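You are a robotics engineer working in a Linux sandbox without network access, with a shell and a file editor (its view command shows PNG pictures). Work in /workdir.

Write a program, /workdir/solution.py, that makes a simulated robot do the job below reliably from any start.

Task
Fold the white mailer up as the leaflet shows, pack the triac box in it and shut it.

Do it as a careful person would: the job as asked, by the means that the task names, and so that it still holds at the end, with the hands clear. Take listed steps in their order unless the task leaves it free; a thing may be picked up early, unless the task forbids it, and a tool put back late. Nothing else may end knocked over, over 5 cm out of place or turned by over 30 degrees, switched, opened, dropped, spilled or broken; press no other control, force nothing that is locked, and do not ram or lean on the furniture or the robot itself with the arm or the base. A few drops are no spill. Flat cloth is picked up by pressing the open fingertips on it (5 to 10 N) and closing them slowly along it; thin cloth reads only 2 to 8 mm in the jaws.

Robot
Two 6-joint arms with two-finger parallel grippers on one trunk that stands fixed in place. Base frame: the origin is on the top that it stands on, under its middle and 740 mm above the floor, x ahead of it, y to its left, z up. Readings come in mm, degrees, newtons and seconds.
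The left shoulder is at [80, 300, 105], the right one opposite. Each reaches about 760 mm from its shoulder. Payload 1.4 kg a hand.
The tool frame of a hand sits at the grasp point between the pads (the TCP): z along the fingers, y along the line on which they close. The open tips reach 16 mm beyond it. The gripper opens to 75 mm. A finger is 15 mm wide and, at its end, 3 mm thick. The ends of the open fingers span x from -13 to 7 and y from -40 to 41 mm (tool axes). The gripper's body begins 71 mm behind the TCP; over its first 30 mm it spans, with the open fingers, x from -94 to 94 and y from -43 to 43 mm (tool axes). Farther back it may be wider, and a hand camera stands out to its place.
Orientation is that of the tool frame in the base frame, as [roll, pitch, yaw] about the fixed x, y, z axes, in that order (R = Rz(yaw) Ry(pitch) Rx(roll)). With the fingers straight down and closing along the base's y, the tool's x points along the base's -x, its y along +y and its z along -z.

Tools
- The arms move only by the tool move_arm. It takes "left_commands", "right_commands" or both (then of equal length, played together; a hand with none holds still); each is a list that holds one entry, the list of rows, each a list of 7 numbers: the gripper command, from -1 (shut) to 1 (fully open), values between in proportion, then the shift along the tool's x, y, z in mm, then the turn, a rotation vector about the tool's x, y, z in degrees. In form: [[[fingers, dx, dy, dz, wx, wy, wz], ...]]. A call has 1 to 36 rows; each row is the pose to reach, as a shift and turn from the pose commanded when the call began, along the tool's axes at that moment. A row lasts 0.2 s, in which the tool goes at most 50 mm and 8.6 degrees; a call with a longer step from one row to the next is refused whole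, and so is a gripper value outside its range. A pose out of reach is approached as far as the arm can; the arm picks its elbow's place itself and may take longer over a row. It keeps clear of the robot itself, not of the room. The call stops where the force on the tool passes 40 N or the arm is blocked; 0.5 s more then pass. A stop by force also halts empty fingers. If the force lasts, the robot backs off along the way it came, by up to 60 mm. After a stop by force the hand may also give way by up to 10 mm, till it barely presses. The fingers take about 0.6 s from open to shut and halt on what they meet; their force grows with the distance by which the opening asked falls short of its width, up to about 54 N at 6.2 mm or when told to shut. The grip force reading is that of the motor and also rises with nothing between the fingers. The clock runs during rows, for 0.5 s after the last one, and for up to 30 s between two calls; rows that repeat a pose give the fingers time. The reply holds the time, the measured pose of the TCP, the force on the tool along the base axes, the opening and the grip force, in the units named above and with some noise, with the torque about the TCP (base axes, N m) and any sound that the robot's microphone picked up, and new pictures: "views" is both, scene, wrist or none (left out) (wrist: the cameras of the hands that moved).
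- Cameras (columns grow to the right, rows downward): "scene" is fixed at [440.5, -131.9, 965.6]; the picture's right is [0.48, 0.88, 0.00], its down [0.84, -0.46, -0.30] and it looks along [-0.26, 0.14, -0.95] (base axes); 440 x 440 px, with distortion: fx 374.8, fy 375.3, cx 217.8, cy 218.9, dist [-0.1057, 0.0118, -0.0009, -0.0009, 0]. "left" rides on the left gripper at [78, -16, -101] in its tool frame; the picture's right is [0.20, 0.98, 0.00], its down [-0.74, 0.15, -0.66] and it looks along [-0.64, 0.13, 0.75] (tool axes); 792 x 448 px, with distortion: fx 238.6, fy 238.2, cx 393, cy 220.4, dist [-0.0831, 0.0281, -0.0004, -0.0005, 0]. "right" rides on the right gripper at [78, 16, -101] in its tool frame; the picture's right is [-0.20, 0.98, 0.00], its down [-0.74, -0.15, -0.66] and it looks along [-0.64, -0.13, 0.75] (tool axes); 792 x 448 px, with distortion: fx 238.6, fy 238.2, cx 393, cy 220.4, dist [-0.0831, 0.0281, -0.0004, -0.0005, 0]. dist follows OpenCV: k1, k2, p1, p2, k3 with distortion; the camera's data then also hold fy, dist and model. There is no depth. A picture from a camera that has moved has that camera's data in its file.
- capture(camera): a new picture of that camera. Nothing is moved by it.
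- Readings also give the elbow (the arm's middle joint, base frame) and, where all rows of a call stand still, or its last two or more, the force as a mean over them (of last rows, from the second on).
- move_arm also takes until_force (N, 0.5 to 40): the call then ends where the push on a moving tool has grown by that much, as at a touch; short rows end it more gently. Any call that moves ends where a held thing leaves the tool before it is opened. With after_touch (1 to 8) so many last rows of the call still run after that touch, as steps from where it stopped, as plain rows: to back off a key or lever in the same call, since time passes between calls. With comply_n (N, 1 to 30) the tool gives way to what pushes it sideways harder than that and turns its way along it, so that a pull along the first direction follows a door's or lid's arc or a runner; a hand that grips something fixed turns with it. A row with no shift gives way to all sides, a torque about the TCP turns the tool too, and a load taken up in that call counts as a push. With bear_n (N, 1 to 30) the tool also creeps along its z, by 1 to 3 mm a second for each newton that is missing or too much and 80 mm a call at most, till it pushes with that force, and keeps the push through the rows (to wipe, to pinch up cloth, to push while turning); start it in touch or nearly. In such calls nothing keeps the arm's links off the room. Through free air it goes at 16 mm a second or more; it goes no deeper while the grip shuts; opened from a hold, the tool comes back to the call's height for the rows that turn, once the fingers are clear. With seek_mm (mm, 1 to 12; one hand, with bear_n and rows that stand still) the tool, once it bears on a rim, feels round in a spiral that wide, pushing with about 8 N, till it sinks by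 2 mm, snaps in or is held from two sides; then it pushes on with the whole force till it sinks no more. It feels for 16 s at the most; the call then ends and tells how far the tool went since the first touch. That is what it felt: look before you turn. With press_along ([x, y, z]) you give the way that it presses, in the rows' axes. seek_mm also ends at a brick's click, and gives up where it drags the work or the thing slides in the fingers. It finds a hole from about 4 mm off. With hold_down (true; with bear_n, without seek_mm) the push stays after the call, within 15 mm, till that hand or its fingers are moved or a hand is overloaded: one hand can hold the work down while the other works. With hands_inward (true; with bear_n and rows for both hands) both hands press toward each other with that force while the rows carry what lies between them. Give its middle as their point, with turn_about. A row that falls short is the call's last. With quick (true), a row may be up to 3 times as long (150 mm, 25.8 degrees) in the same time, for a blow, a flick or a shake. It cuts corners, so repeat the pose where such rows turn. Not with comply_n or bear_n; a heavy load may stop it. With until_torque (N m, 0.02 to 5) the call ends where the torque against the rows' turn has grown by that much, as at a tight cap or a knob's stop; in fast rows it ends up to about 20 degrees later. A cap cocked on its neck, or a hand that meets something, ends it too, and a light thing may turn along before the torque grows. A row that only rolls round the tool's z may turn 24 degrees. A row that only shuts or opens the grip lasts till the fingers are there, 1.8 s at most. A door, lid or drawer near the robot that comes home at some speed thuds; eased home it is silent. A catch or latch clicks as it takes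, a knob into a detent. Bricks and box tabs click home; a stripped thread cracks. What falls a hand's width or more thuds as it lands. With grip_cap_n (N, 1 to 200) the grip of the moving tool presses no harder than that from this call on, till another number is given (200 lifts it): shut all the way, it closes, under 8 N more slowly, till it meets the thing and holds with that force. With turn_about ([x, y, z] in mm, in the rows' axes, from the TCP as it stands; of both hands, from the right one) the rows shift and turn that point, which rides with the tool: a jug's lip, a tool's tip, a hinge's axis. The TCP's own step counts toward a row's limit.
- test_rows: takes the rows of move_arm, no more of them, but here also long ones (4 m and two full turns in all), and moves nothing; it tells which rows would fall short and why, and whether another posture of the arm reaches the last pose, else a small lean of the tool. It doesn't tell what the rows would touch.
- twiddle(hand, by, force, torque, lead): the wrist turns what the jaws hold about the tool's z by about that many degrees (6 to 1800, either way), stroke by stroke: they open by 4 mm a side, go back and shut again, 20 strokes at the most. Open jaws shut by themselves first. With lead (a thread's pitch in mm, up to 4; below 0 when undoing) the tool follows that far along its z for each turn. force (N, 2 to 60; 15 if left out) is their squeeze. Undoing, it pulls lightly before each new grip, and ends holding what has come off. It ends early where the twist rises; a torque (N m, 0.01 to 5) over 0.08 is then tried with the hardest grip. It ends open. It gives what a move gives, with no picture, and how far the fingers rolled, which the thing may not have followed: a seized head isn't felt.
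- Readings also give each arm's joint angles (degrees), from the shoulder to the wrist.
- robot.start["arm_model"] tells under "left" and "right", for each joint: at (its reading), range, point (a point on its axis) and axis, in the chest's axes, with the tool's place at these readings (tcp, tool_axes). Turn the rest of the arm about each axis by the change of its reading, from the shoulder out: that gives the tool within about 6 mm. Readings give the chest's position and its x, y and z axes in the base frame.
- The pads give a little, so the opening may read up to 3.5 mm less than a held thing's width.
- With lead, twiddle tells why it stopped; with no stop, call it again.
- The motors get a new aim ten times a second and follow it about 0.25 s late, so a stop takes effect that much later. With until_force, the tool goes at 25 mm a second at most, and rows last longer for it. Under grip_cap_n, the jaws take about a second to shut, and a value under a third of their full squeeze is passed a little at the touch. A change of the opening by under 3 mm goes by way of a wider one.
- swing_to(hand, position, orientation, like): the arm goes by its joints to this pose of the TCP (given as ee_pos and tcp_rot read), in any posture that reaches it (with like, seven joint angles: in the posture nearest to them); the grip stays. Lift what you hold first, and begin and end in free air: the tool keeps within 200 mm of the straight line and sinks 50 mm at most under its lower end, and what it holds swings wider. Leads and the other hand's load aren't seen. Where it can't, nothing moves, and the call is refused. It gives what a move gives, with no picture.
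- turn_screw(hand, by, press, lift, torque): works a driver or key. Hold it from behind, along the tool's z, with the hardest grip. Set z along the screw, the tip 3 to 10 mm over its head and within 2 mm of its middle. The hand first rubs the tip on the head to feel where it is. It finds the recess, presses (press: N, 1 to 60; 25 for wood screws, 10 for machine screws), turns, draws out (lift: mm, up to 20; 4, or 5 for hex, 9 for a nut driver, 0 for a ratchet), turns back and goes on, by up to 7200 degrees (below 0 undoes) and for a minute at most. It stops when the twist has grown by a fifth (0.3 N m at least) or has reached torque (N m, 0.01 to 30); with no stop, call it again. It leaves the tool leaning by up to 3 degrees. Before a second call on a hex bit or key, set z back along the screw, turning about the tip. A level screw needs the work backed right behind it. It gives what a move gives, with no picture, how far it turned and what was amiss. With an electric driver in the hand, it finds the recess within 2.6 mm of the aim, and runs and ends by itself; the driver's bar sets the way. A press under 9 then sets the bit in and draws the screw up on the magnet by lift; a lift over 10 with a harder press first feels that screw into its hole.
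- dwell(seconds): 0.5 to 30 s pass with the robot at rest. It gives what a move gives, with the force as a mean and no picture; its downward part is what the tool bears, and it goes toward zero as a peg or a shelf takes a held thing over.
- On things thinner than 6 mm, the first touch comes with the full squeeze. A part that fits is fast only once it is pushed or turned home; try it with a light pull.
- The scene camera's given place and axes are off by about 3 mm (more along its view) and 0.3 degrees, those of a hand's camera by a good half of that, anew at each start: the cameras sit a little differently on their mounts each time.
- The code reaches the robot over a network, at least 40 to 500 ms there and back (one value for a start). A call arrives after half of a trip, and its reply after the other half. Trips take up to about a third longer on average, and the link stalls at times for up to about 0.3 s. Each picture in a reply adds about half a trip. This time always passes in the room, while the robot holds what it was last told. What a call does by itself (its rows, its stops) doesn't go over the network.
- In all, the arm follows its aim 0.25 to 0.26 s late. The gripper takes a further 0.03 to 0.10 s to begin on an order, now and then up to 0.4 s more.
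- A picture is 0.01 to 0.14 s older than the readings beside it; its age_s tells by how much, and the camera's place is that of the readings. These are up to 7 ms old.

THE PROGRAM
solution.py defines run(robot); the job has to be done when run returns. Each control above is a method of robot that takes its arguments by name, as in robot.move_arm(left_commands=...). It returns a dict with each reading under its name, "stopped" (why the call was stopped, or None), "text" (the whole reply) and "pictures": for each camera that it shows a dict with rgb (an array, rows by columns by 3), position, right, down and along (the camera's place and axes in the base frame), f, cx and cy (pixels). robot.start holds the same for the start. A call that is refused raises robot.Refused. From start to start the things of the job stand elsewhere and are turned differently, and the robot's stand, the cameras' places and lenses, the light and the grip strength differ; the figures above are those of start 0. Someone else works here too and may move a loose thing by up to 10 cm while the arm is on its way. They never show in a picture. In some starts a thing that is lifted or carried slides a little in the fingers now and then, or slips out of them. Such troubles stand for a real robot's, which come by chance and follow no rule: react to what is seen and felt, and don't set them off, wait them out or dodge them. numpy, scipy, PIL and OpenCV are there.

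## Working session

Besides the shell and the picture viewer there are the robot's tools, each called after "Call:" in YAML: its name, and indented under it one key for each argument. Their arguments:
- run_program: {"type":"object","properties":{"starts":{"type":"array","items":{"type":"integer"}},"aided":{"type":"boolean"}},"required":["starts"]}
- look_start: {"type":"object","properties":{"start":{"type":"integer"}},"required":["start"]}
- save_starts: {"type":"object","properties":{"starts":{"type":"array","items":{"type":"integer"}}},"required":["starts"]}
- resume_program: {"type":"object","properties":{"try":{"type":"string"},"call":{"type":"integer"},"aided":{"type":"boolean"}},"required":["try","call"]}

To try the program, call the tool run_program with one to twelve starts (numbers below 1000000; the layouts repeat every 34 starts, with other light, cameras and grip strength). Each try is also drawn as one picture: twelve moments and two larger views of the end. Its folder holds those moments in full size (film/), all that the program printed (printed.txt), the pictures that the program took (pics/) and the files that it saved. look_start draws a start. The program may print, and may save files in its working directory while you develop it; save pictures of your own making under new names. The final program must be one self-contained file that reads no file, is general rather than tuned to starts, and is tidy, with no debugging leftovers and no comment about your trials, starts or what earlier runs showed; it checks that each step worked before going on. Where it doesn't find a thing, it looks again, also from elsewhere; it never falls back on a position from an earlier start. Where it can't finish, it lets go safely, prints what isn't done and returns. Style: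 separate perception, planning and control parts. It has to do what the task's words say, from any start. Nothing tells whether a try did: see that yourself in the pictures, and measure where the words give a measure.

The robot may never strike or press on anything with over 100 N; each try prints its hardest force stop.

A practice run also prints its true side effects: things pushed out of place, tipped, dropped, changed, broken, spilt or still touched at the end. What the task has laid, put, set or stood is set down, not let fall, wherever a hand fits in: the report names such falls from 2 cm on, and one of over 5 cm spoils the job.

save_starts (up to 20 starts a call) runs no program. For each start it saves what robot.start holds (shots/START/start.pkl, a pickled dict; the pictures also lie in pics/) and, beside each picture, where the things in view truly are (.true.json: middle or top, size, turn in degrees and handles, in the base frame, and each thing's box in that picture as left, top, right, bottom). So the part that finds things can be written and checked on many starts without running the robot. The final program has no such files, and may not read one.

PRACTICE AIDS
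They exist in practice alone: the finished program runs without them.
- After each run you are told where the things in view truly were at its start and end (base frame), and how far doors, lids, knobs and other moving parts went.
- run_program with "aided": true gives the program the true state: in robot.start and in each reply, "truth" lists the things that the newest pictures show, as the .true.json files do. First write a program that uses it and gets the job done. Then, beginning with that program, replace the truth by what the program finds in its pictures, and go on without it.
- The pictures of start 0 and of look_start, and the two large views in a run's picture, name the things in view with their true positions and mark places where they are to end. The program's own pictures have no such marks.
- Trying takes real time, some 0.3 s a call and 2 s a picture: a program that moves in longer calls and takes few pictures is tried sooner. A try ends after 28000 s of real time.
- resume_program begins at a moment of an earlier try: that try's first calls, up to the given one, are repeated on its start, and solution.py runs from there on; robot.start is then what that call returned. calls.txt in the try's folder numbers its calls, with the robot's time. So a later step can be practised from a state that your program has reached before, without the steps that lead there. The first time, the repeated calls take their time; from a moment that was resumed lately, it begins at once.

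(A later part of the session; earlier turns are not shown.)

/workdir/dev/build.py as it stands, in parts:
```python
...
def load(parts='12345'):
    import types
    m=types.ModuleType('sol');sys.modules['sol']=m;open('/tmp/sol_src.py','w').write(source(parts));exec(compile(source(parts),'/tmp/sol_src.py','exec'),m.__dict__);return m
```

```bash
cd /workdir && cat src/p3_planning.py
```

```text
# ======================================================================================
# Planning: where the hands go. Keys lie in the mailer's frame and are written for the
# right hand; the left hand takes their mirror image.
# ======================================================================================

Key = namedtuple("Key", "turn place force width tip", defaults=((0, 0, 0), None, TIP))
Target = namedtuple("Target", "tool force width tip", defaults=((0, 0, 0), None, TIP))

DOWN = np.diag([1.0, -1, -1])
WALL_GRIP = np.array([40, -52.5, 26])


def along(out, forward=0):
    """Fingers down and closing along y, camera outward; the body leans out and to the front by so much."""
    return turned(forward * X) @ turned(out * Y) @ DOWN


def across(out, forward=0):
    """Fingers down and closing along x, camera to the front; the body leans out and to the front by so much."""
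    return turned(out * Y) @ turned(forward * X) @ turned(-90 * Z) @ DOWN


def moved(key, shift, **changes):
    return key._replace(place=np.add(key.place, shift), **changes)


def target_of(key, frame, side=RIGHT):
    mirror, swap = np.diag([side, 1, 1]), np.diag([1, side, 1])
    turn, tip = mirror @ key.turn @ swap, swap @ key.tip
    tool = frame @ pose(turn, mirror @ key.place - turn @ tip)
    return Target(tool, frame[:3, :3] @ mirror @ key.force, key.width, tip)


def panel_point(name, angles, point):
    """Where a point of the flat pattern's right half is, and which way the inside of its panel faces."""
    frame = panel_poses(angles, RIGHT_HALF)[name]
    return apply(frame, point), frame[:3, 2]


# ---- Free space -----------------------------------------------------------------------

SIDEWAYS = 435    # the arms keep this near the robot's middle, except to fetch a thing
ROUND_THINGS = 165  # the room that is left round a thing


def rest_target(side):
    return target_of(Key(turned(180 * Z) @ along(10), (340, -290 * side, 130), width=FULLY_OPEN), np.eye(4))


def room_for(side, joints, sideways=SIDEWAYS):
    """The least room of a posture: in mm to the post, the arms and the room, a joint's degree counting 4."""
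    arm = posture(side, joints)
    hand = outer_points(side, arm)
    room = [4 * np.min([joints - JOINT_LOW, JOINT_HIGH - joints]), 4 * (joints[2] - 20), hand[:, 0].min() + 90,
            sideways - abs(arm.points[2, 1]) - 50, sideways - np.abs(hand[:, 1]).max(), 230 - (side * hand[:, 1]).max()]
    forearm = np.linspace(arm.points[2], arm.points[4], 8)
    for points, girth, obstacles in ((hand, 0, [*POST, *arm_links(arm)[:2]]), (forearm, 40, POST)):
        for start, end, radius in obstacles:
            span = np.subtract(end, start)
            share = np.clip((points - start) @ span / (span @ span), 0, 1)
            room.append(np.linalg.norm(points - start - np.outer(share, span), axis=1).min() - radius - girth)
    return min(room)


@lru_cache
def finger_points(width):
    return np.concatenate([filled(part) for part in hand_parts(RIGHT, width)[0][:-2]])


def room_at_foot(side, target):
    points = apply(target.tool, finger_points(target.width or TRIAC_SIZE[1])) * (1, -side, 1)
    return 2 * np.linalg.norm(points - np.clip(points, *BASE_ZONE), axis=1).min()


def room_along(side, targets, sideways=SIDEWAYS):
    return min(min(room_for(side, joints_for(side, target.tool), sideways), room_at_foot(side, target))
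               for target in targets)


def arm_obstacles(side, joints):
    arm = posture(side, joints)
    wrist = pose(np.c_[arm.axes[3], np.cross(arm.axes[4], arm.axes[3]), arm.axes[4]], (arm.points[4] + arm.motor) / 2)
    return [Obstacle(arm.tool, *box) for box in HAND_BOXES] + [Obstacle(wrist, (-32, -32, -50), (32, 32, 50))]


def clearance(side, joints, obstacles):
    points, gaps = outer_points(side, posture(side, joints)), []
    for frame, low, high in obstacles:
        local = apply(invert(frame), points)
        gaps.append(np.linalg.norm(local - np.clip(local, low, high), axis=1).min())
    return min(gaps)


def glide_risk(side, start, end, obstacles):
    """By how much the way by the joints between two postures has less room than is wanted.

    Where an end has less itself, that will do near it, but the way has to lead away from the things.
    """
    def margins(joints):
        height = outer_points(side, posture(side, joints))[:, 2].min()
        return np.array([clearance(side, joints, obstacles), height, room_for(side, joints, np.inf), room_for(side, joints)])

    length = np.linalg.norm((end - start) * JOINT_LEVERS)
    growth = np.array([0.12 * length, 0, 0, 0])
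    at_start, at_end, risk = margins(start) - 5, margins(end) - 5, 0
    for share in sorted(np.linspace(0, 1, int(length / 35) + 3)[1:-1], key=lambda share: abs(share - 0.5)):
        wanted = np.min([(22, 45, 15, 15), at_start + share * growth, at_end + (1 - share) * growth], 0)
        risk = max(risk, *(wanted - margins(start + share * (end - start))))
        if risk > 15:
            return 50
    return risk


def detour(side, start, end, obstacles):
    """The targets to pass on a glide between two postures, on a free way or else the one with the most room."""
    if not glide_risk(side, start, end, obstacles):
        return []
    backed = [joints_for(side, posture(side, joints).tool @ pose(np.eye(3), -way * Z))
              for joints in (start, end) for way in (40, 90, 150)]
    stops = [joints for joints in backed if room_for(side, joints) > 15]
    stops += [joints for joints in view_postures(side)[0] if clearance(side, joints, obstacles) > 30]
    nodes = np.array([start, end] + stops)
    cost = (((nodes[:, None] - nodes) * JOINT_LEVERS) ** 2).sum(2) + 125 ** 2
    risks = {}

    def risk(*leg):
        if leg not in risks:
            risks[leg] = glide_risk(side, *nodes[list(leg)], obstacles)
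            cost[leg] += 1e5 * risks[leg]
        return risks[leg]

    best = np.inf, [0, 1]
    for _ in range(120):
        preceding, way, known = dijkstra(cost, indices=0, return_predecessors=True)[1], [1], len(risks)
        while way[0]:
            way.insert(0, preceding[way[0]])
        best = min(best, (max(map(risk, way, way[1:])), way), key=lambda choice: choice[0])
        if not best[0] or len(risks) == known:
            break
    way = best[1]
    for node in way[1:-1]:
        if not risk(way[way.index(node) - 1], way[way.index(node) + 1]):
            way.remove(node)
    return [Target(posture(side, nodes[node]).tool) for node in way[1:-1]]


def way_out(side, joints, obstacles):
    """The targets that draw the hand back from what it is near: along its fingers, or else more upward."""
    tool = posture(side, joints).tool
    if clearance(side, joints, obstacles) > 30 and tool[2, 3] > 70:
        return []
    backed = [[Target(pose(tool[:3, :3], tool[:3, 3] + 70 * unit(up * Z - tool[:3, 2])))] for up in (0, 1, 100)]
    return max(backed, key=lambda targets: min(room_along(side, targets), 10))


@lru_cache
def view_postures(side):
    """Postures that hold the hand over the table with its fingers more or less down."""
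    found = []
    for joints in np.random.default_rng(0).uniform((-20, -25, 55, 0, 40, -105), (75, 50, 135, 80, 140, 105), (5000, 6)):
        tool = posture(side, joints).tool
        if tool[2, 2] < -0.5 and 110 < tool[2, 3] < 270 and tool[0, 3] < 450:
            hand = outer_points(side, posture(side, joints))
            if hand[:, 2].min() > 95 and (side * hand[:, 1]).max() < 160 and room_for(side, joints) > 35:
                found.append((joints, tool))
    return [np.array(column) for column in zip(*found)]


def view_targets(side, spots, count, obstacles):
    """Poses from which the hand's camera sees the spots well, as unlike each other as they can be."""
    joints, tools = view_postures(side)
    eyes = tools @ HAND_CAMERA[side]
    x, y, z = np.moveaxis((spots - eyes[:, None, :3, 3]) @ eyes[:, :3, :3], -1, 0)
    shown = (np.abs(x) < 1.35 * z) & (y > -0.75 * z) & (y < np.where(np.abs(x) < 0.6 * z, -0.1, 0.4) * z)
    worth = shown * np.minimum(1, 220 / np.linalg.norm((x, y, z), axis=0))
    weights, novelty = np.ones(len(spots)), np.ones(len(joints))
    for _ in range(count):
        merit = worth @ weights * (1 + novelty)
        best = next((i for i in np.argsort(-merit) if clearance(side, joints[i], obstacles) > 50), None)
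        if best is None:
            return
        weights *= 1 - 0.6 * shown[best]
        novelty = np.minimum(novelty, np.linalg.norm(joints - joints[best], axis=1) / 110)
        yield Target(tools[best], width=0)


def table_spots(xs, ys):
    return block(np.linspace(*xs, 5), np.linspace(*ys, 6), (0,))


# ---- Sliding the flat blank by a fingertip in one of its slots ------------------------

class Drag:
    """One way of dragging the blank from its place toward a goal."""
    PLAY = 11  # the fingertip turns so far in the slot before the blank follows

    def __init__(self, side, slot, facing, finger, start, goal, edge, room):
        self.side, self.start, self.goal, self.edge = side, start, goal, edge
        self.slot, self.outward = slot * SLOT * X, slot * X
        self.turn = turned(7 * finger * facing * Y) @ turned(90 * facing * Z) @ DOWN
        self.tip = np.array([-0.5, finger * (FULLY_OPEN / 2 + 1.2), TIP[2]])
        self.share = 0
        for share in np.linspace(0, 1, 11):
            if room_along(side, [self.target(share, 1, twist=self.twist(share)), self.target(share, 30)]) < room:
                break
            self.share = share

    def place(self, share):
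        change = np.subtract(self.goal, self.start)
        return self.start + np.r_[change[:2] * min(1, 2 * share), wrapped(change[2]) * share]

    def twist(self, share):
        return np.sign(wrapped(self.goal[2] - self.start[2])) * min(self.PLAY, 100 * share)

    def target(self, share, height, shift=0, force=(0, 0, 0), twist=0):
        key = Key(turned(twist * Z) @ self.turn, self.slot + shift * self.outward + height * Z, force, FULLY_OPEN, self.tip)
        return target_of(key, on_table(*self.place(share)))

    def backed(self, share):
        """Whether the table lies under the slot; else a finger that presses down gets wedged in it."""
        return apply(on_table(*self.place(share)), self.slot)[0] < self.edge - 15

    def hover(self):
        return self.target(0, 32)

    def enter(self):
        press, height = (3, 2) if self.backed(0) else (0.6, 1)
        return [self.target(0, 8, -2), self.target(0, height + 1, -2, -press * Z),
                *(self.target(0, height, shift, press * (0.8 * self.outward - Z)) for shift in (0, 2, 4))]

    def way(self):
        targets = []
        for share in np.linspace(0, self.share, 25)[1:]:
            step = self.target(share, 1).tool[:3, 3] - self.target(share - 0.01, 1).tool[:3, 3]
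            pull = 2 * step / (np.linalg.norm(step) + 0.1) - (0.3 + 2.2 * self.backed(share)) * Z
            targets.append(self.target(share, 1, twist=self.twist(share))._replace(force=pull))
        return targets + [self.target(self.share, 1, force=-2 * self.backed(self.share) * Z)]

    def merit(self):
        room = room_along(self.side, [self.target(0, 1, 12), self.target(self.share / 2, 1), self.target(self.share, 1)])
        return 1000 * self.share + min(80, room) + 30 * self.backed(0) + 30 * self.backed(self.share)


def best_drag(start, goal, edge):
    """The drag that gets farthest with room to spare; None if there is none."""
    for room in (24, 18, 10):
        best = max((Drag(side, slot, facing, finger, start, goal, edge, room)
                    for side in SIDES for slot in SIDES for facing in SIDES for finger in SIDES), key=Drag.merit)
        if best.share:
            return best
    return None


# ---- The triac box --------------------------------------------------------------------

Grasp = namedtuple("Grasp", "lean offset opening")  # offset: how far along the box from its middle
GRIP_HEIGHT = 9  # of the fingertips over the box's bottom


def triac_key(grasp, place, force=(0, 0, 0), width=None):
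    return Key(along(grasp.lean), place + grasp.offset * X, force, width)


def triac_target(place, grasp, lift, width=None):
    """The hand round the triac box at a place (x, y, yaw), lifted by so much."""
    return target_of(triac_key(grasp, (GRIP_HEIGHT + lift) * Z, width=width), on_table(*place))


def triac_way(side, places, grasp):
    """Low over the table from place to place, in arcs round the arm's base."""
    base = np.array([60, -300 * side])
    polar = []
    for x, y, yaw in places:
        bearing = np.degrees(np.arctan2(y - base[1], x - base[0]))
        polar.append((np.linalg.norm((x, y) - base), bearing, wrapped(yaw - bearing - 180)))
    way = np.concatenate([np.linspace(start, end, 6) for start, end in zip(polar, polar[1:])])
    return [triac_target((*(base + radius * np.array(cos_sin(bearing))), roll + bearing + 180), grasp, 9)
            for radius, bearing, roll in way]


def triac_plan(side, place, routes, leans):
    """The grasp and the places to pass, with the most room for picking the triac box up and carrying it."""
    sideways = max(SIDEWAYS, abs(place[1]) + ROUND_THINGS)

    def merit(choice):
        grasp, places = choice
        ways = [triac_target(places[0], grasp, lift, grasp.opening) for lift in (75, 0)], triac_way(side, places, grasp)
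        return sum(min(room_along(side, way, sideways), 30) for way in ways) - abs(grasp.lean) / 3 - abs(grasp.offset) / 5

    grips = [(0, FULLY_OPEN)]
    if room_at_foot(side, triac_target(place, Grasp(0, 0, 0), 0, FULLY_OPEN)) < 60:
        grips += [(offset, 65) for offset in (-32, -20, 20, 32)]
    return max(((Grasp(lean, *grip), [(place[0], place[1], place[2] + flip), *route])
                for flip in (0, 180) for lean in leans for grip in grips for route in routes), key=merit)


# ---- Carrying the mailer by its front wall ---------------------------------------------

def work_place(edge, worker):
    """Where the mailer lies, its lid away from the robot, for this hand to work on its side."""
    return np.array([min(255, edge - 36), 43 * worker - 13, 270])


def carry_way(side, lean, start, end):
    return [target_of(Key(along(lean), WALL_GRIP + lift * Z), blend(start, end, share), side)
            for share, lift in [(share, 8) for share in np.linspace(0, 1, 12)] + [(1, 0)]]


def best_carrier(start, end, preferred):
    """The hand and its lean with the most room for carrying the mailer from one frame to another."""
    def merit(choice):
        return min(room_along(choice[0], carry_way(*choice, start, end)), 25) + 10 * (choice[0] == preferred)

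    return max(((side, lean) for side in SIDES for lean in (30, 15)), key=merit)


# ---- The long walls; these keys lie in a frame whose x points at the wall -------------

LongWall = namedtuple("LongWall", "name side y radius leans press_lean press")
BACK_WALL = LongWall("back", RIGHT, 0, 38, (62, 56, 37), 30, 17)
FRONT_WALL = LongWall("front", LEFT, 70, 39, (55, 55, 55), 55, 15.5)


def wall_key(wall, angle, force=0, outward_force=0, inset=0):
    """The shut fingertips on the outside of a long wall that stands at this angle."""
    cos, sin = cos_sin(angle)
    outward, inward = np.array([cos, 0, sin]), np.array([-sin, 0, cos])
    place = (HALF_WIDTH, wall.y, CARD / 2) + (wall.radius - inset) * outward - 3.5 * inward
    return Key(across(np.interp(angle, (48, 85, 135), wall.leans)), place, force * inward + outward_force * outward, 0)


def wall_press_key(wall, angle, force):
    """Pressing down on the wall at a slant at which neither the fingers slip on it nor the mailer on the table."""
    cos, sin = cos_sin((180 - angle) / 2)
    lean = wall.press_lean if angle > 140 else wall.leans[-1]
    return wall_key(wall, angle)._replace(turn=across(lean), force=force * np.array([-sin, 0, -cos]))


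def wall_contact(tip):
    """The angle of the long wall that the fingertips lean on, and their distance from its hinge."""
    x, z = tip[0] - HALF_WIDTH, tip[2] - CARD / 2
    return np.degrees(np.arctan2(z, x) + 2.5 / np.hypot(x, z)), np.hypot(x, z)


def lid_lever_key(angle, force):
    """Under the wing that overhangs the table, which levers lid and back wall up."""
    cos, sin = cos_sin(angle)
    return Key(across(57), (HALF_WIDTH + 118 * cos, 98, 118 * sin), force * np.array([-sin, 0, cos]), 0)


# ---- Ears, side walls, wings and flap -------------------------------------------------

STAND_BY = Key(along(25), (140, -20, 120))
OVER_THE_BOX = Key(along(18, 18), (45, -25, 90))
ON_THE_TRIAC = np.array([17, -4, CARD + TRIAC_SIZE[2] + 2])
OVER_THE_WALL = Key(across(38, 5), (84.5, -14, 58), width=0, tip=(0, -2.3, TIP[2]))


def ear_key(name, angles, angle, force=0, radius=40, gap=3):
    """The shut fingertips on the outside of an ear."""
    at_back = name == "back ear"
    place, inward = panel_point(name, {**angles, name: angle}, (EAR_HINGE + radius, 74 if at_back else -74, -gap))
    if at_back:
        turn = along(42, 28) if angle > 40 else along(50, 12 * (angle > 0))
    else:
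        turn = along(np.interp(angle, (0, 60), (28, 45)))
    return Key(turn, place, force * inward, 0)


def inner_wall_point(outer, top, inner, gap):
    return panel_point("inner wall", {"outer wall": outer, "wall top": top, "inner wall": inner}, (174, -7, -gap))


def side_lift_key(outer, top=8, width=0, gap=1.5):
    """A fingertip behind the inner wall raises the side; at the end the jaws open to straddle it."""
    place, inward = inner_wall_point(outer, top, 8, gap)
    turn = turned(15 * (outer < 70) * Z) @ across(54, np.interp(outer, (16, 40, 62, 85, 91), (0, 5, 12, 20, 28)))
    return Key(turn, place, min(2.5, outer / 20) * inward * (gap < 2), width, (0, width / 2 + 1.2, TIP[2]))


def side_hook_key(outer):
    """The lower finger behind an outer wall whose inner wall is already curled over, and lies in the open jaws."""
    place, _ = panel_point("outer wall", {"outer wall": outer}, (HALF_LENGTH + 27, -7, -3))
    return Key(across(24, 36), place, width=70, tip=(0, -35, TIP[2]))


def roll_over_keys():
    """One finger comes to lie on the outer wall while the other rolls the inner wall down into the box."""
    keys = []
    for top, inner, lean, force, outside in ((52, 10, 50, 3, 95.5), (74, 10, 40, 3, 92.5), (96, 10, 30, 3, 90.5),
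                                             (96, 27, 16, 3, 90.5), (96, 43, 3, 2, 90.5), (96, 57, -8, 1, 90.5)):
        place, inward = inner_wall_point(91, top, inner, 0)
        (cos, sin), reach = cos_sin(lean), outside - place[0]
        width = reach / cos if lean > 0 else reach * cos - (50 - place[2]) * sin
        keys.append(Key(across(lean, 36), place, force * inward, width, (0, width / 2, TIP[2])))
    return keys


def pinch_key(lean, x, z, press=0, width=0):
    """The jaws astride the doubled side wall."""
    return Key(across(lean, 36), (x, -7, z), -press * Z, width)


def wing_key(angles, angle, force=0, width=50, gap=0, radius=28):
    """The front finger pushes the wing round; the other stays behind the lid, so that they can pinch both."""
    yaw = np.interp(angle, (30, 90), (22, 0))
    gap += 1.2 + 9 * np.tan(np.radians(max(0, yaw + 10 - angle)))
    pushed = np.interp(angle, (0, 10, 50, 100), (0, 1, 1, 0)) * (force > 0)
    angles = {"wing": angle, "lid": angles["lid"] + 3 * pushed, "back": angles["back"] + (91 - angles["back"]) * pushed}
    place, inward = panel_point("wing", angles, (WING_HINGE + radius, LID_HINGE + 38, -gap))
    return Key(turned(-yaw * Z) @ along(65), place, force * inward, width, (-7, width / 2 + 1.2, TIP[2]))


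def flap_key(angles, angle, top, width=None, back_off=0):
    """The jaws on the tuck flap; the lid leans back as the flap is rolled over to its top angle."""
    lid = np.interp(angle, (30, top), (angles["lid"], -20))
    place, _ = panel_point("flap", {**angles, "flap": angle, "lid": lid}, (49, FLAP_HINGE + 25, CARD / 2))
    turn = along(48, angle + lid + angles["back"] - 90)
    return Key(turn, place - back_off * turn[:, 2], np.interp(angle, (62, 82), (0, 3)) * Y, width)


# ---- Shutting the lid -----------------------------------------------------------------

TUCK_WAY = ((10, 76), (18, 86), (26, 96), (34, 106), (41, 113), (47, 116),
            (52, 117), (57, 117), (63, 116), (68, 114), (73, 110))  # angles of lid and flap
TUCK_WIDTH, TUCK_X, TUCK_LEVER = 35, -25, 26
BACK_SLACK, BACK_STOP = 83, 91.5  # the back wall has play between these angles once the sides are locked
LID_AXIS = np.array([0, 50.3, 49.6])


def tuck_key(angles, flap_moment=0, lid_moment=0, gap=0, trim=(0, 0)):
    """The front finger on the flap, bending it under while it brings the lid down; moments in N mm."""
    place, inward = panel_point("flap", angles, (TUCK_X, FLAP_HINGE + TUCK_LEVER, -gap))
    _, shutting = panel_point("lid", angles, (0, 0, 0))
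    depth, push = FLAP_HINGE - LID_HINGE, flap_moment / TUCK_LEVER
    rest = lid_moment - push * (depth * cos_sin(angles["flap"])[0] + TUCK_LEVER)
    radial = unit((place - LID_AXIS) * (0, 1, 1))
    force = push * inward + (rest / 85 * shutting if rest > 0 else rest / depth * np.cross(inward, X))
    force += trim[1] * np.cross(X, radial) - trim[0] * radial
    return Key(along(40, max(angles["lid"] - 33, -5)), place, force, TUCK_WIDTH, (5, TUCK_WIDTH / 2, TIP[2]))


def about_lid_axis(point):
    """Distance from the lid's hinge, and the angle forward of the vertical."""
    _, y, z = np.subtract(point, LID_AXIS)
    return np.array([np.hypot(y, z), np.degrees(np.arctan2(-y, z))])


def lid_key(lid, forward, width, force):
    """The rear finger on top of the lid."""
    place, shutting = panel_point("lid", {"back": BACK_STOP, "lid": lid}, (TUCK_X, LID_HINGE + 78, 0))
    return Key(along(40, forward), place, force * shutting, width, (5, -width / 2, TIP[2]))
```

```bash
cd /workdir && grep -n "^def \|^class \|^    def " src/p2_perception.py; sed -n '/^def table_edge/,/^def [a-z_]*(/p' src/p2_perception.py | head -50; cat mk; ls dev shots | head -100
```

```text
15:def sample(image, pixels):
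22:def first_hit(poses, eye, points, skip=None):
40:class View:
43:    def __init__(self, camera, picture):
54:    def bluest_tint(self):
58:    def mark_table(self, table_tint):
62:    def project(self, eye, points):
73:    def hide(self, eye, parts):
83:    def shows(self, eye, points, pixels):
89:    def outline(self, eye, angles, wanted):
117:    def across(self, edges, offsets):
122:    def edge_likeness(self, edges, offsets):
134:    def ground(self, eye, xs, ys):
142:def match_shape(view, eye, solids, guess, reach, yaws, cell, band):
146:    def shadow(solid, yaw):
169:def match_triac(view, eye, guess, reach):
179:def table_edge(view, eye):
191:def likeliest_step(likeness, weights, effect, away, rng):
213:class Tracker:
224:    def __init__(self):
239:    def mailer(self, state=None):
243:    def place(self):
246:    def angles(self, state=None):
249:    def spreads(self):
252:    def obstacles(self):
261:    def landmarks(self, name="floor"):
266:    def solids(self, frame):
271:    def joint_error(self, side, state=None):
275:    def eye(self, view, state=None):
284:    def reset(self, indices, mean, spread):
289:    def expect_fold(self, name, angle, spread):
293:    def expect_place(self, place, shift, turn):
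298:    def loosen(self, shift, turn, fold):
305:    def follow_arm(self, side, joints):
317:    def view(self, camera, picture, told_tool, joints, widths):
333:    def outline(self, view, state, wanted):
336:    def pixel_jacobian(self, view, state, panels, points):
356:    def edge_jacobian(self, view, state, edges):
359:    def sure_panels(self, given=None):
363:    def align(self, view):
396:    def sweep(self, view, state, name, reach):
412:    def settle(self, name):
422:    def relocate(self, view):
446:    def best_alignment(self, view):
465:    def rethink(self, view, state, name):
475:    def update(self, view, search=False):
def table_edge(view, eye):
    """How far ahead the table ends, and over how many mm of its length that was seen."""
    cell, band = 2, 8
    xs = np.arange(200, 520, cell)
    ground = view.ground(eye, xs, np.arange(-300, 340, cell))
    sums = np.cumsum(ground, 1) / band
    before, beyond = sums[:, band:-band] - sums[:, :-2 * band], sums[:, 2 * band:] - sums[:, band:-band]
    table_farther = np.cumsum((ground < -0.5)[:, ::-1], 1)[:, ::-1][:, 2 * band:] > band
    votes = (np.clip(np.minimum(-before, beyond), 0, 1) * ~table_farther).sum(0)
    return xs[band + votes.argmax()] + cell / 2, cell * votes.max()


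def likeliest_step(likeness, weights, effect, away, rng):
#!/usr/bin/env python
"""mk final | mk key=value ...   builds solution.py"""
import sys; sys.path.insert(0,'/workdir/dev'); import build
if sys.argv[1:]==['final']: open('/workdir/solution.py','w').write(build.source())
else:
    open('/workdir/solution.py','w').write(build.source()+'''

def run(robot):
    import sys; sys.path.insert(0,'/workdir/dev'); import harness
    class S:
        def __getattr__(s,k): return globals()[k]
        def __setattr__(s,k,v): globals()[k]=v
    harness.run(S(),robot,%s)
'''%','.join(sys.argv[1:]))
compile(open('/workdir/solution.py').read(),'s','exec')
dev:
__pycache__
base.py
build.py
c_triac.py
cal_008_start0_left.pkl
cal_008_start0_right.pkl
cal_008_start33_left.pkl
cal_008_start33_right.pkl
calib1.py
calib2.py
calls.py
dry.py
dry2.py
ed.py
env.py
env_S.pkl
geo.py
harness.py
hist.py
key.py
kin.py
lay.py
model.py
mosaic.py
mot.py
pics.py
portrait.py
rect.py
rig.py
rp.py
show.py
snaps.py
sol_lid_aided.py
st0.py
st1.py
st2.py
st3.py
st4.py
st5.py
t_lean.py
t_room.py
t_scene.py
t_side.py
t_track.py
t_triac.py
t_triac2.py
t_wall.py
track.py

shots:
0
1
10
11
12
13
14
15
16
17
18
19
2
20
21
22
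23
24
25
26
27
28
29
3
30
31
32
33
34
35
36
37
38
39
4
5
6
7
8
9
```

Call:
look_start:
  start: 31

```text
clock: 0.0
left_ee_pos: [397.8, 296.2, 120.0]
left_tcp_rot: [-179.7, -0.9, -180.0]
left_force: [-0.1, -0.3, 0.5]
left_torque: [-0.01, 0.01, -0.03]
left_grip_width: 74.9
left_grasp_force: 0.0
left_joint angles: [0.4, 25.5, 0.0, 74.5, 80.8, 89.7, 0.5]
left_elbow: [195.4, 301.1, 341.7]
right_ee_pos: [397.6, -296.5, 120.4]
right_tcp_rot: [179.6, -1.7, -180.0]
right_force: [-0.4, -0.4, 0.3]
right_torque: [-0.04, -0.02, -0.01]
right_grip_width: 74.9
right_grasp_force: 0.0
right_joint angles: [0.3, 26.4, 0.0, 73.4, 82.0, 89.6, 0.4]
right_elbow: [197.2, -297.5, 341.0]
chest position: [0.0, 0.1, 105.0]
chest axes: [[1.0, 0.0, 0.0], [0.0, 1.0, 0.0], [0.0, 0.0, 1.0]]
pictures: runs/058_start31/pics/000_scene.png, runs/058_start31/pics/000_right.png, runs/058_start31/pics/000_left.png
```

View /workdir/runs/058_start31/pics/000_scene.png

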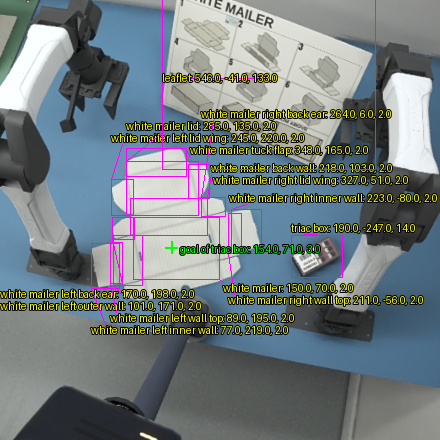

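```bash
cd /workdir && ls shots/31 shots/31/pics; python -c "
import json
for f in ['scene','left','right']:
    import glob
    for g in glob.glob('shots/31/pics/*%s*.true.json'%f):
        d=json.load(open(g))
        for t in (d if isinstance(d,list) else d.get('things',d)):
            if 'mailer ' not in str(t.get('name','')): print(f,t)
" | cut -c1-330; cat dev/harness.py
```

```text
shots/31:
pics
start.pkl

shots/31/pics:
000_left.json
000_left.png
000_left.true.json
000_right.json
000_right.png
000_right.true.json
000_scene.json
000_scene.png
000_scene.true.json
scene {'name': 'white mailer', 'centre': [150.0, 70.0, 2.0], 'size': [176.0, 103.0, 3.0], 'yaw': -64.0, 'tilt': 0, 'foot_top_z': [0.0, 3.0], 'box': [133, 217, 219, 279]}
scene {'name': 'triac box', 'centre': [190.0, -247.0, 14.0], 'size': [100.0, 52.0, 28.0], 'yaw': 129.0, 'tilt': 0, 'foot_top_z': [0.0, 28.0], 'box': [291, 235, 342, 277]}
scene {'name': 'leaflet', 'centre': [546.0, -41.0, 133.0], 'size': [420.0, 193.0, 265.0], 'yaw': -104.0, 'tilt': 0, 'foot_top_z': [0.0, 265.0], 'box': [162, -12, 375, 169]}
left {'name': 'white mailer', 'centre': [150.0, 70.0, 2.0], 'size': [176.0, 103.0, 3.0], 'yaw': -64.0, 'tilt': 0, 'foot_top_z': [0.0, 3.0]}
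left {'name': 'triac box', 'centre': [190.0, -247.0, 14.0], 'size': [100.0, 52.0, 28.0], 'yaw': 129.0, 'tilt': 0, 'foot_top_z': [0.0, 28.0]}
left {'name': 'leaflet', 'centre': [546.0, -41.0, 133.0], 'size': [420.0, 193.0, 265.0], 'yaw': -104.0, 'tilt': 0, 'foot_top_z': [0.0, 265.0], 'box': [-1769, -153, 303, 1159]}
right {'name': 'white mailer', 'centre': [150.0, 70.0, 2.0], 'size': [176.0, 103.0, 3.0], 'yaw': -64.0, 'tilt': 0, 'foot_top_z': [0.0, 3.0]}
right {'name': 'triac box', 'centre': [190.0, -247.0, 14.0], 'size': [100.0, 52.0, 28.0], 'yaw': 129.0, 'tilt': 0, 'foot_top_z': [0.0, 28.0]}
right {'name': 'leaflet', 'centre': [546.0, -41.0, 133.0], 'size': [420.0, 193.0, 265.0], 'yaw': -104.0, 'tilt': 0, 'foot_top_z': [0.0, 265.0], 'box': [440, -12, 2953, 1663]}
"""Dev only: logs, records and checkpoints round the solution's classes."""
import sys,os,glob,pickle,time,inspect,traceback
import numpy as np
NAME={'floor':'M','front':'F','back':'B','lid':'L','flap':'T'}
for s in ('left','right'):
    for n,k in (('front ear','fe'),('back ear','be'),('outer wall','o'),('wall top','t'),('inner wall','i'),('wing','w')): NAME[s+' '+n]=s[0]+k
TRUE={'front':'front wall','back':'back wall','flap':'tuck flap','left wing':'left lid wing','right wing':'right lid wing'}
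def truth_of(r,old=None):
    T={t['name']:t for t in r.get('truth',[])};out=dict(old or {});out['fresh']=set()
    for n in NAME:
        t=T.get('white mailer '+TRUE.get(n,n))
        if t: out[n]=t['now'];out['fresh'].add(n)
    m=T.get('white mailer')
    if m:
        A=[(0,0)];B=[m['centre'][:2]] if m['size'][2]<5 else [];A=A[:len(B)]
        for k,p in (('front wall',(0,-51.5)),('back wall',(0,51.5)),('left outer wall',(-88.1,0)),('right outer wall',(88.1,0))):
            if 'white mailer '+k in T: A.append(p);B.append(T['white mailer '+k]['pivot'][:2])
        if not A: A=[(0,0)];B=[m['centre'][:2]]
        A=np.array(A,float);B=np.array(B,float);a=A-A.mean(0);b=B-B.mean(0);y0=np.radians(m['yaw'])
        y=np.arctan2((a[:,0]*b[:,1]-a[:,1]*b[:,0]).sum()+1e4*np.sin(y0),(a*b).sum()+1e4*np.cos(y0));c,s=np.cos(y),np.sin(y)
        out['place']=np.r_[B.mean(0)-np.array([[c,-s],[s,c]])@A.mean(0),np.degrees(y)];out['tilt']=m['tilt'];out['fresh'].add('place')
    if 'triac box' in T: out['triac']=T['triac box'];out['fresh'].add('triac')
    return out
def signature(r): return [r['clock'],*r['left_ee_pos'],*r['right_ee_pos']]
def ints(v): return ','.join(str(int(round(x))) for x in v)
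def keep_fit(S):
    T=S.Tracker
    if not hasattr(T,'plain_alignment'):
        T.plain_alignment=T.best_alignment
        def f(self,view):
            r=T.plain_alignment(self,view);self.fit=r[2];return r
        T.best_alignment=f
def install(S,robot,resume=None,stop=None,verbose=range(20),quiet=()):
    out=open('out.txt','w',buffering=1);st=dict(n=0,truth={},ops=[],step='',seen={},depth=0,pics=0)
    def say(*a): print(*a,file=out)
    S.print=say;keep_fit(S)
    class R:
        Refused=robot.Refused;start=robot.start
        def __getattr__(s,k):
            def f(**kw):
                r=getattr(robot,k)(**kw);st['n']+=1;st['truth']=truth_of(r,st['truth']);st['sig']=signature(r) if 'left_ee_pos' in r else st.get('sig')
                open('replies.txt','a').write('#%d %s %s %s\n'%(st['n'],st['step'],k,r.get('text','')))
                for l in r.get('text','').split('\n'):
                    if 'out of reach' in l or l.startswith('heard') or l.startswith('stopped') or 'leant' in l: say('  !#%d'%st['n'],l.replace('approached as far as the arm can','')[:150])
                return r
            return f
    job=S.Job(R());first=0;st['truth']=truth_of(robot.start)
    if not resume and robot.start['clock']>1:
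        best=None
        for f in glob.glob('/workdir/runs/*/ck??.pkl'):
            d=pickle.load(open(f,'rb'))
            if 'sig' in d:
                e=np.abs(np.subtract(d['sig'],signature(robot.start))).sum()
                if best is None or e<best[0]: best=e,f
        say('resumed',best[1].split('/')[-2],round(best[0],1));resume=best[1]
    if resume:
        f=resume if isinstance(resume,str) else glob.glob('/workdir/runs/%03d_*%s'%(resume[0],resume[2] if len(resume)>2 else ''))[0]+'/ck%02d.pkl'%resume[1]
        d=pickle.load(open(f,'rb'));first=int(f[-6:-4])
        job.tracker.__dict__.update(d['tracker']);job.arms.__dict__.update(d['arms']);job.__dict__.update(d['job']);st['n']=d['n'];st['truth']=truth_of(robot.start,d['truth'])
    tr=job.tracker;ops=st['ops'];ops.append(('state',pickle.dumps({k:v for k,v in tr.__dict__.items() if k!='fit'})))
    def changes():
        t=st['truth'];s=''
        for n,k in NAME.items():
            if n in t and abs(t[n]-st['seen'].get(n,0))>1.5: s+=' %s%d'%(k,round(t[n]));st['seen'][n]=t[n]
        if 'place' in t and (abs(t['place']-st['seen'].get('place',0)).max()>2.5 or t['tilt']>3): s+=' @%s t%d'%(ints(t['place']),t['tilt']);st['seen']['place']=t['place']
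        return s
    def wrap_op(name):
        f=getattr(S.Tracker,name)
        def g(self,*a,**k):
            def rel():
                v=a[0];return S.apply(S.invert(self.mailer())@S.posture(v.camera,v.joints+self.joint_error(v.camera)).tool,S.TIP) if name=='update' and v.camera else 0
            st['depth']+=1;r0=name=='update' and rel()
            try: r=f(self,*a,**k)
            finally: st['depth']-=1
            if st['depth']: return r
            if name=='view':
                ops.append((name,(a[0],{k:v for k,v in a[1].items() if k!='rgb'},*a[2:]),st['n'],dict(st['truth']),st['step']))
                import cv2;os.makedirs('views',exist_ok=True);cv2.imwrite('views/%03d.png'%st['n'],a[1]['rgb'][:,:,::-1])
            elif name=='update':
                ops.append((name,k.get('search',False),r));t=st['truth'];fit=getattr(self,"fit",(0,0,0));self.fit=(0,0,0)
                s=' #%d %s%s %s %d/%d/%d'%(st['n'],'SRL'[a[0].camera],'?' if k.get('search') else '','ok' if r else 'NO',fit[0],100*fit[1],100*fit[2])
                if a[0].camera and r: s+=' d%d'%np.linalg.norm(rel()-r0)
                if 'place' in t['fresh']: e=self.place()-t['place'];e[2]=S.wrapped(e[2]);s+=' e'+ints(e)
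                elif 'place' not in t:
                    s+=' @'+ints(self.place())
                    for n,v in self.angles().items():
                        if abs(v-st['seen'].get(n,0))>3: s+=' %s%d'%(NAME[n],round(v));st['seen'][n]=v
                s+=''.join(' %s%+d'%(NAME[n],round(v-t[n]))+'?'*int(self.spreads()[n]>10) for n,v in self.angles().items() if n in t['fresh'] and abs(v-t[n])>5)
                if not (quiet and st['step'] in quiet) or not r: say(s,'|'+changes())
            else: ops.append((name,a,k))
            return r
        setattr(tr,name,g.__get__(tr))
    for n in ('expect_fold','expect_place','loosen','follow_arm','view','update'): wrap_op(n)
    move=job.arms.move
    def logged(side,targets,**k):
        try: move(side,targets,**k)
        finally:
            if st['step'] in verbose and targets:
                t=targets[-1];m=np.array([side,1,1]);Fi=S.invert(job.frame());p=S.apply(Fi@job.arms.tool(side),t.tip);r=job.arms.reply
                who=[f.function for f in inspect.stack()[1:4] if f.function not in ('go','<lambda>')][0]
                say('   %s#%d %s %s e%s F%s w%d'%(who[:9],st['n'],'.RL'[side],ints(p*m),ints((p-S.apply(Fi@t.tool,t.tip))*m),ints(m*(Fi[:3,:3]@r[S.HAND[side]+'_force'])),job.arms.width(side))+changes())
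    job.arms.move=logged
    see=job.see_triac
    def see_logged(cam,guess,reach,*a):
        ops.append(('triac',guess,reach));r=see(cam,guess,reach,*a);t=st['truth'].get('triac')
        say(' #%d triac'%st['n'],'SRL'[cam],r and ints(job.triac),t and ints([*t['centre'],t['yaw']]));return r
    job.see_triac=see_logged
    fe=job.find_edge
    def fe_logged():
        e=fe();say(' edge',e);return e
    job.find_edge=fe_logged
    steps=job.steps();attempt=job.attempt
    def att(name,step):
        i=[n for n,_ in steps].index(name)
        if i<first: return True
        st['step']=i
        pickle.dump(dict(sig=st.get('sig') or signature(robot.start),n=st['n'],truth=st['truth'],tracker={k:v for k,v in tr.__dict__.items() if not callable(v) and k!='fit'},arms={k:v for k,v in job.arms.__dict__.items() if k in('command','opening','adrift')},
                         job={k:v for k,v in job.__dict__.items() if k not in('tracker','arms','st') and not callable(v)}),open('ck%02d.pkl'%i,'wb'))
        pickle.dump(ops,open('ops.pkl','wb'))
        if stop is not None and i>stop: return False
        say('%d %s #%d %s'%(i,name,st['n'],time.strftime('%H:%M')),changes())
        return attempt(name,step)
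    job.attempt=att;job.log=say;job.st=st
    return job
def run(S,robot,tries=None,**k):
    job=install(S,robot,**k)
    if tries: job.TRIES=tries
    try: job.run()
    except Exception: job.log(traceback.format_exc()[-900:])
    finally:
        pickle.dump(job.st['ops'],open('ops.pkl','wb'));t=job.st['truth'];job.log('end #%d'%job.st['n'],time.strftime('%H:%M'),'err',*[ints(10*job.tracker.mean[job.tracker.OFFSET[s]]) for s in (-1,1)])
```

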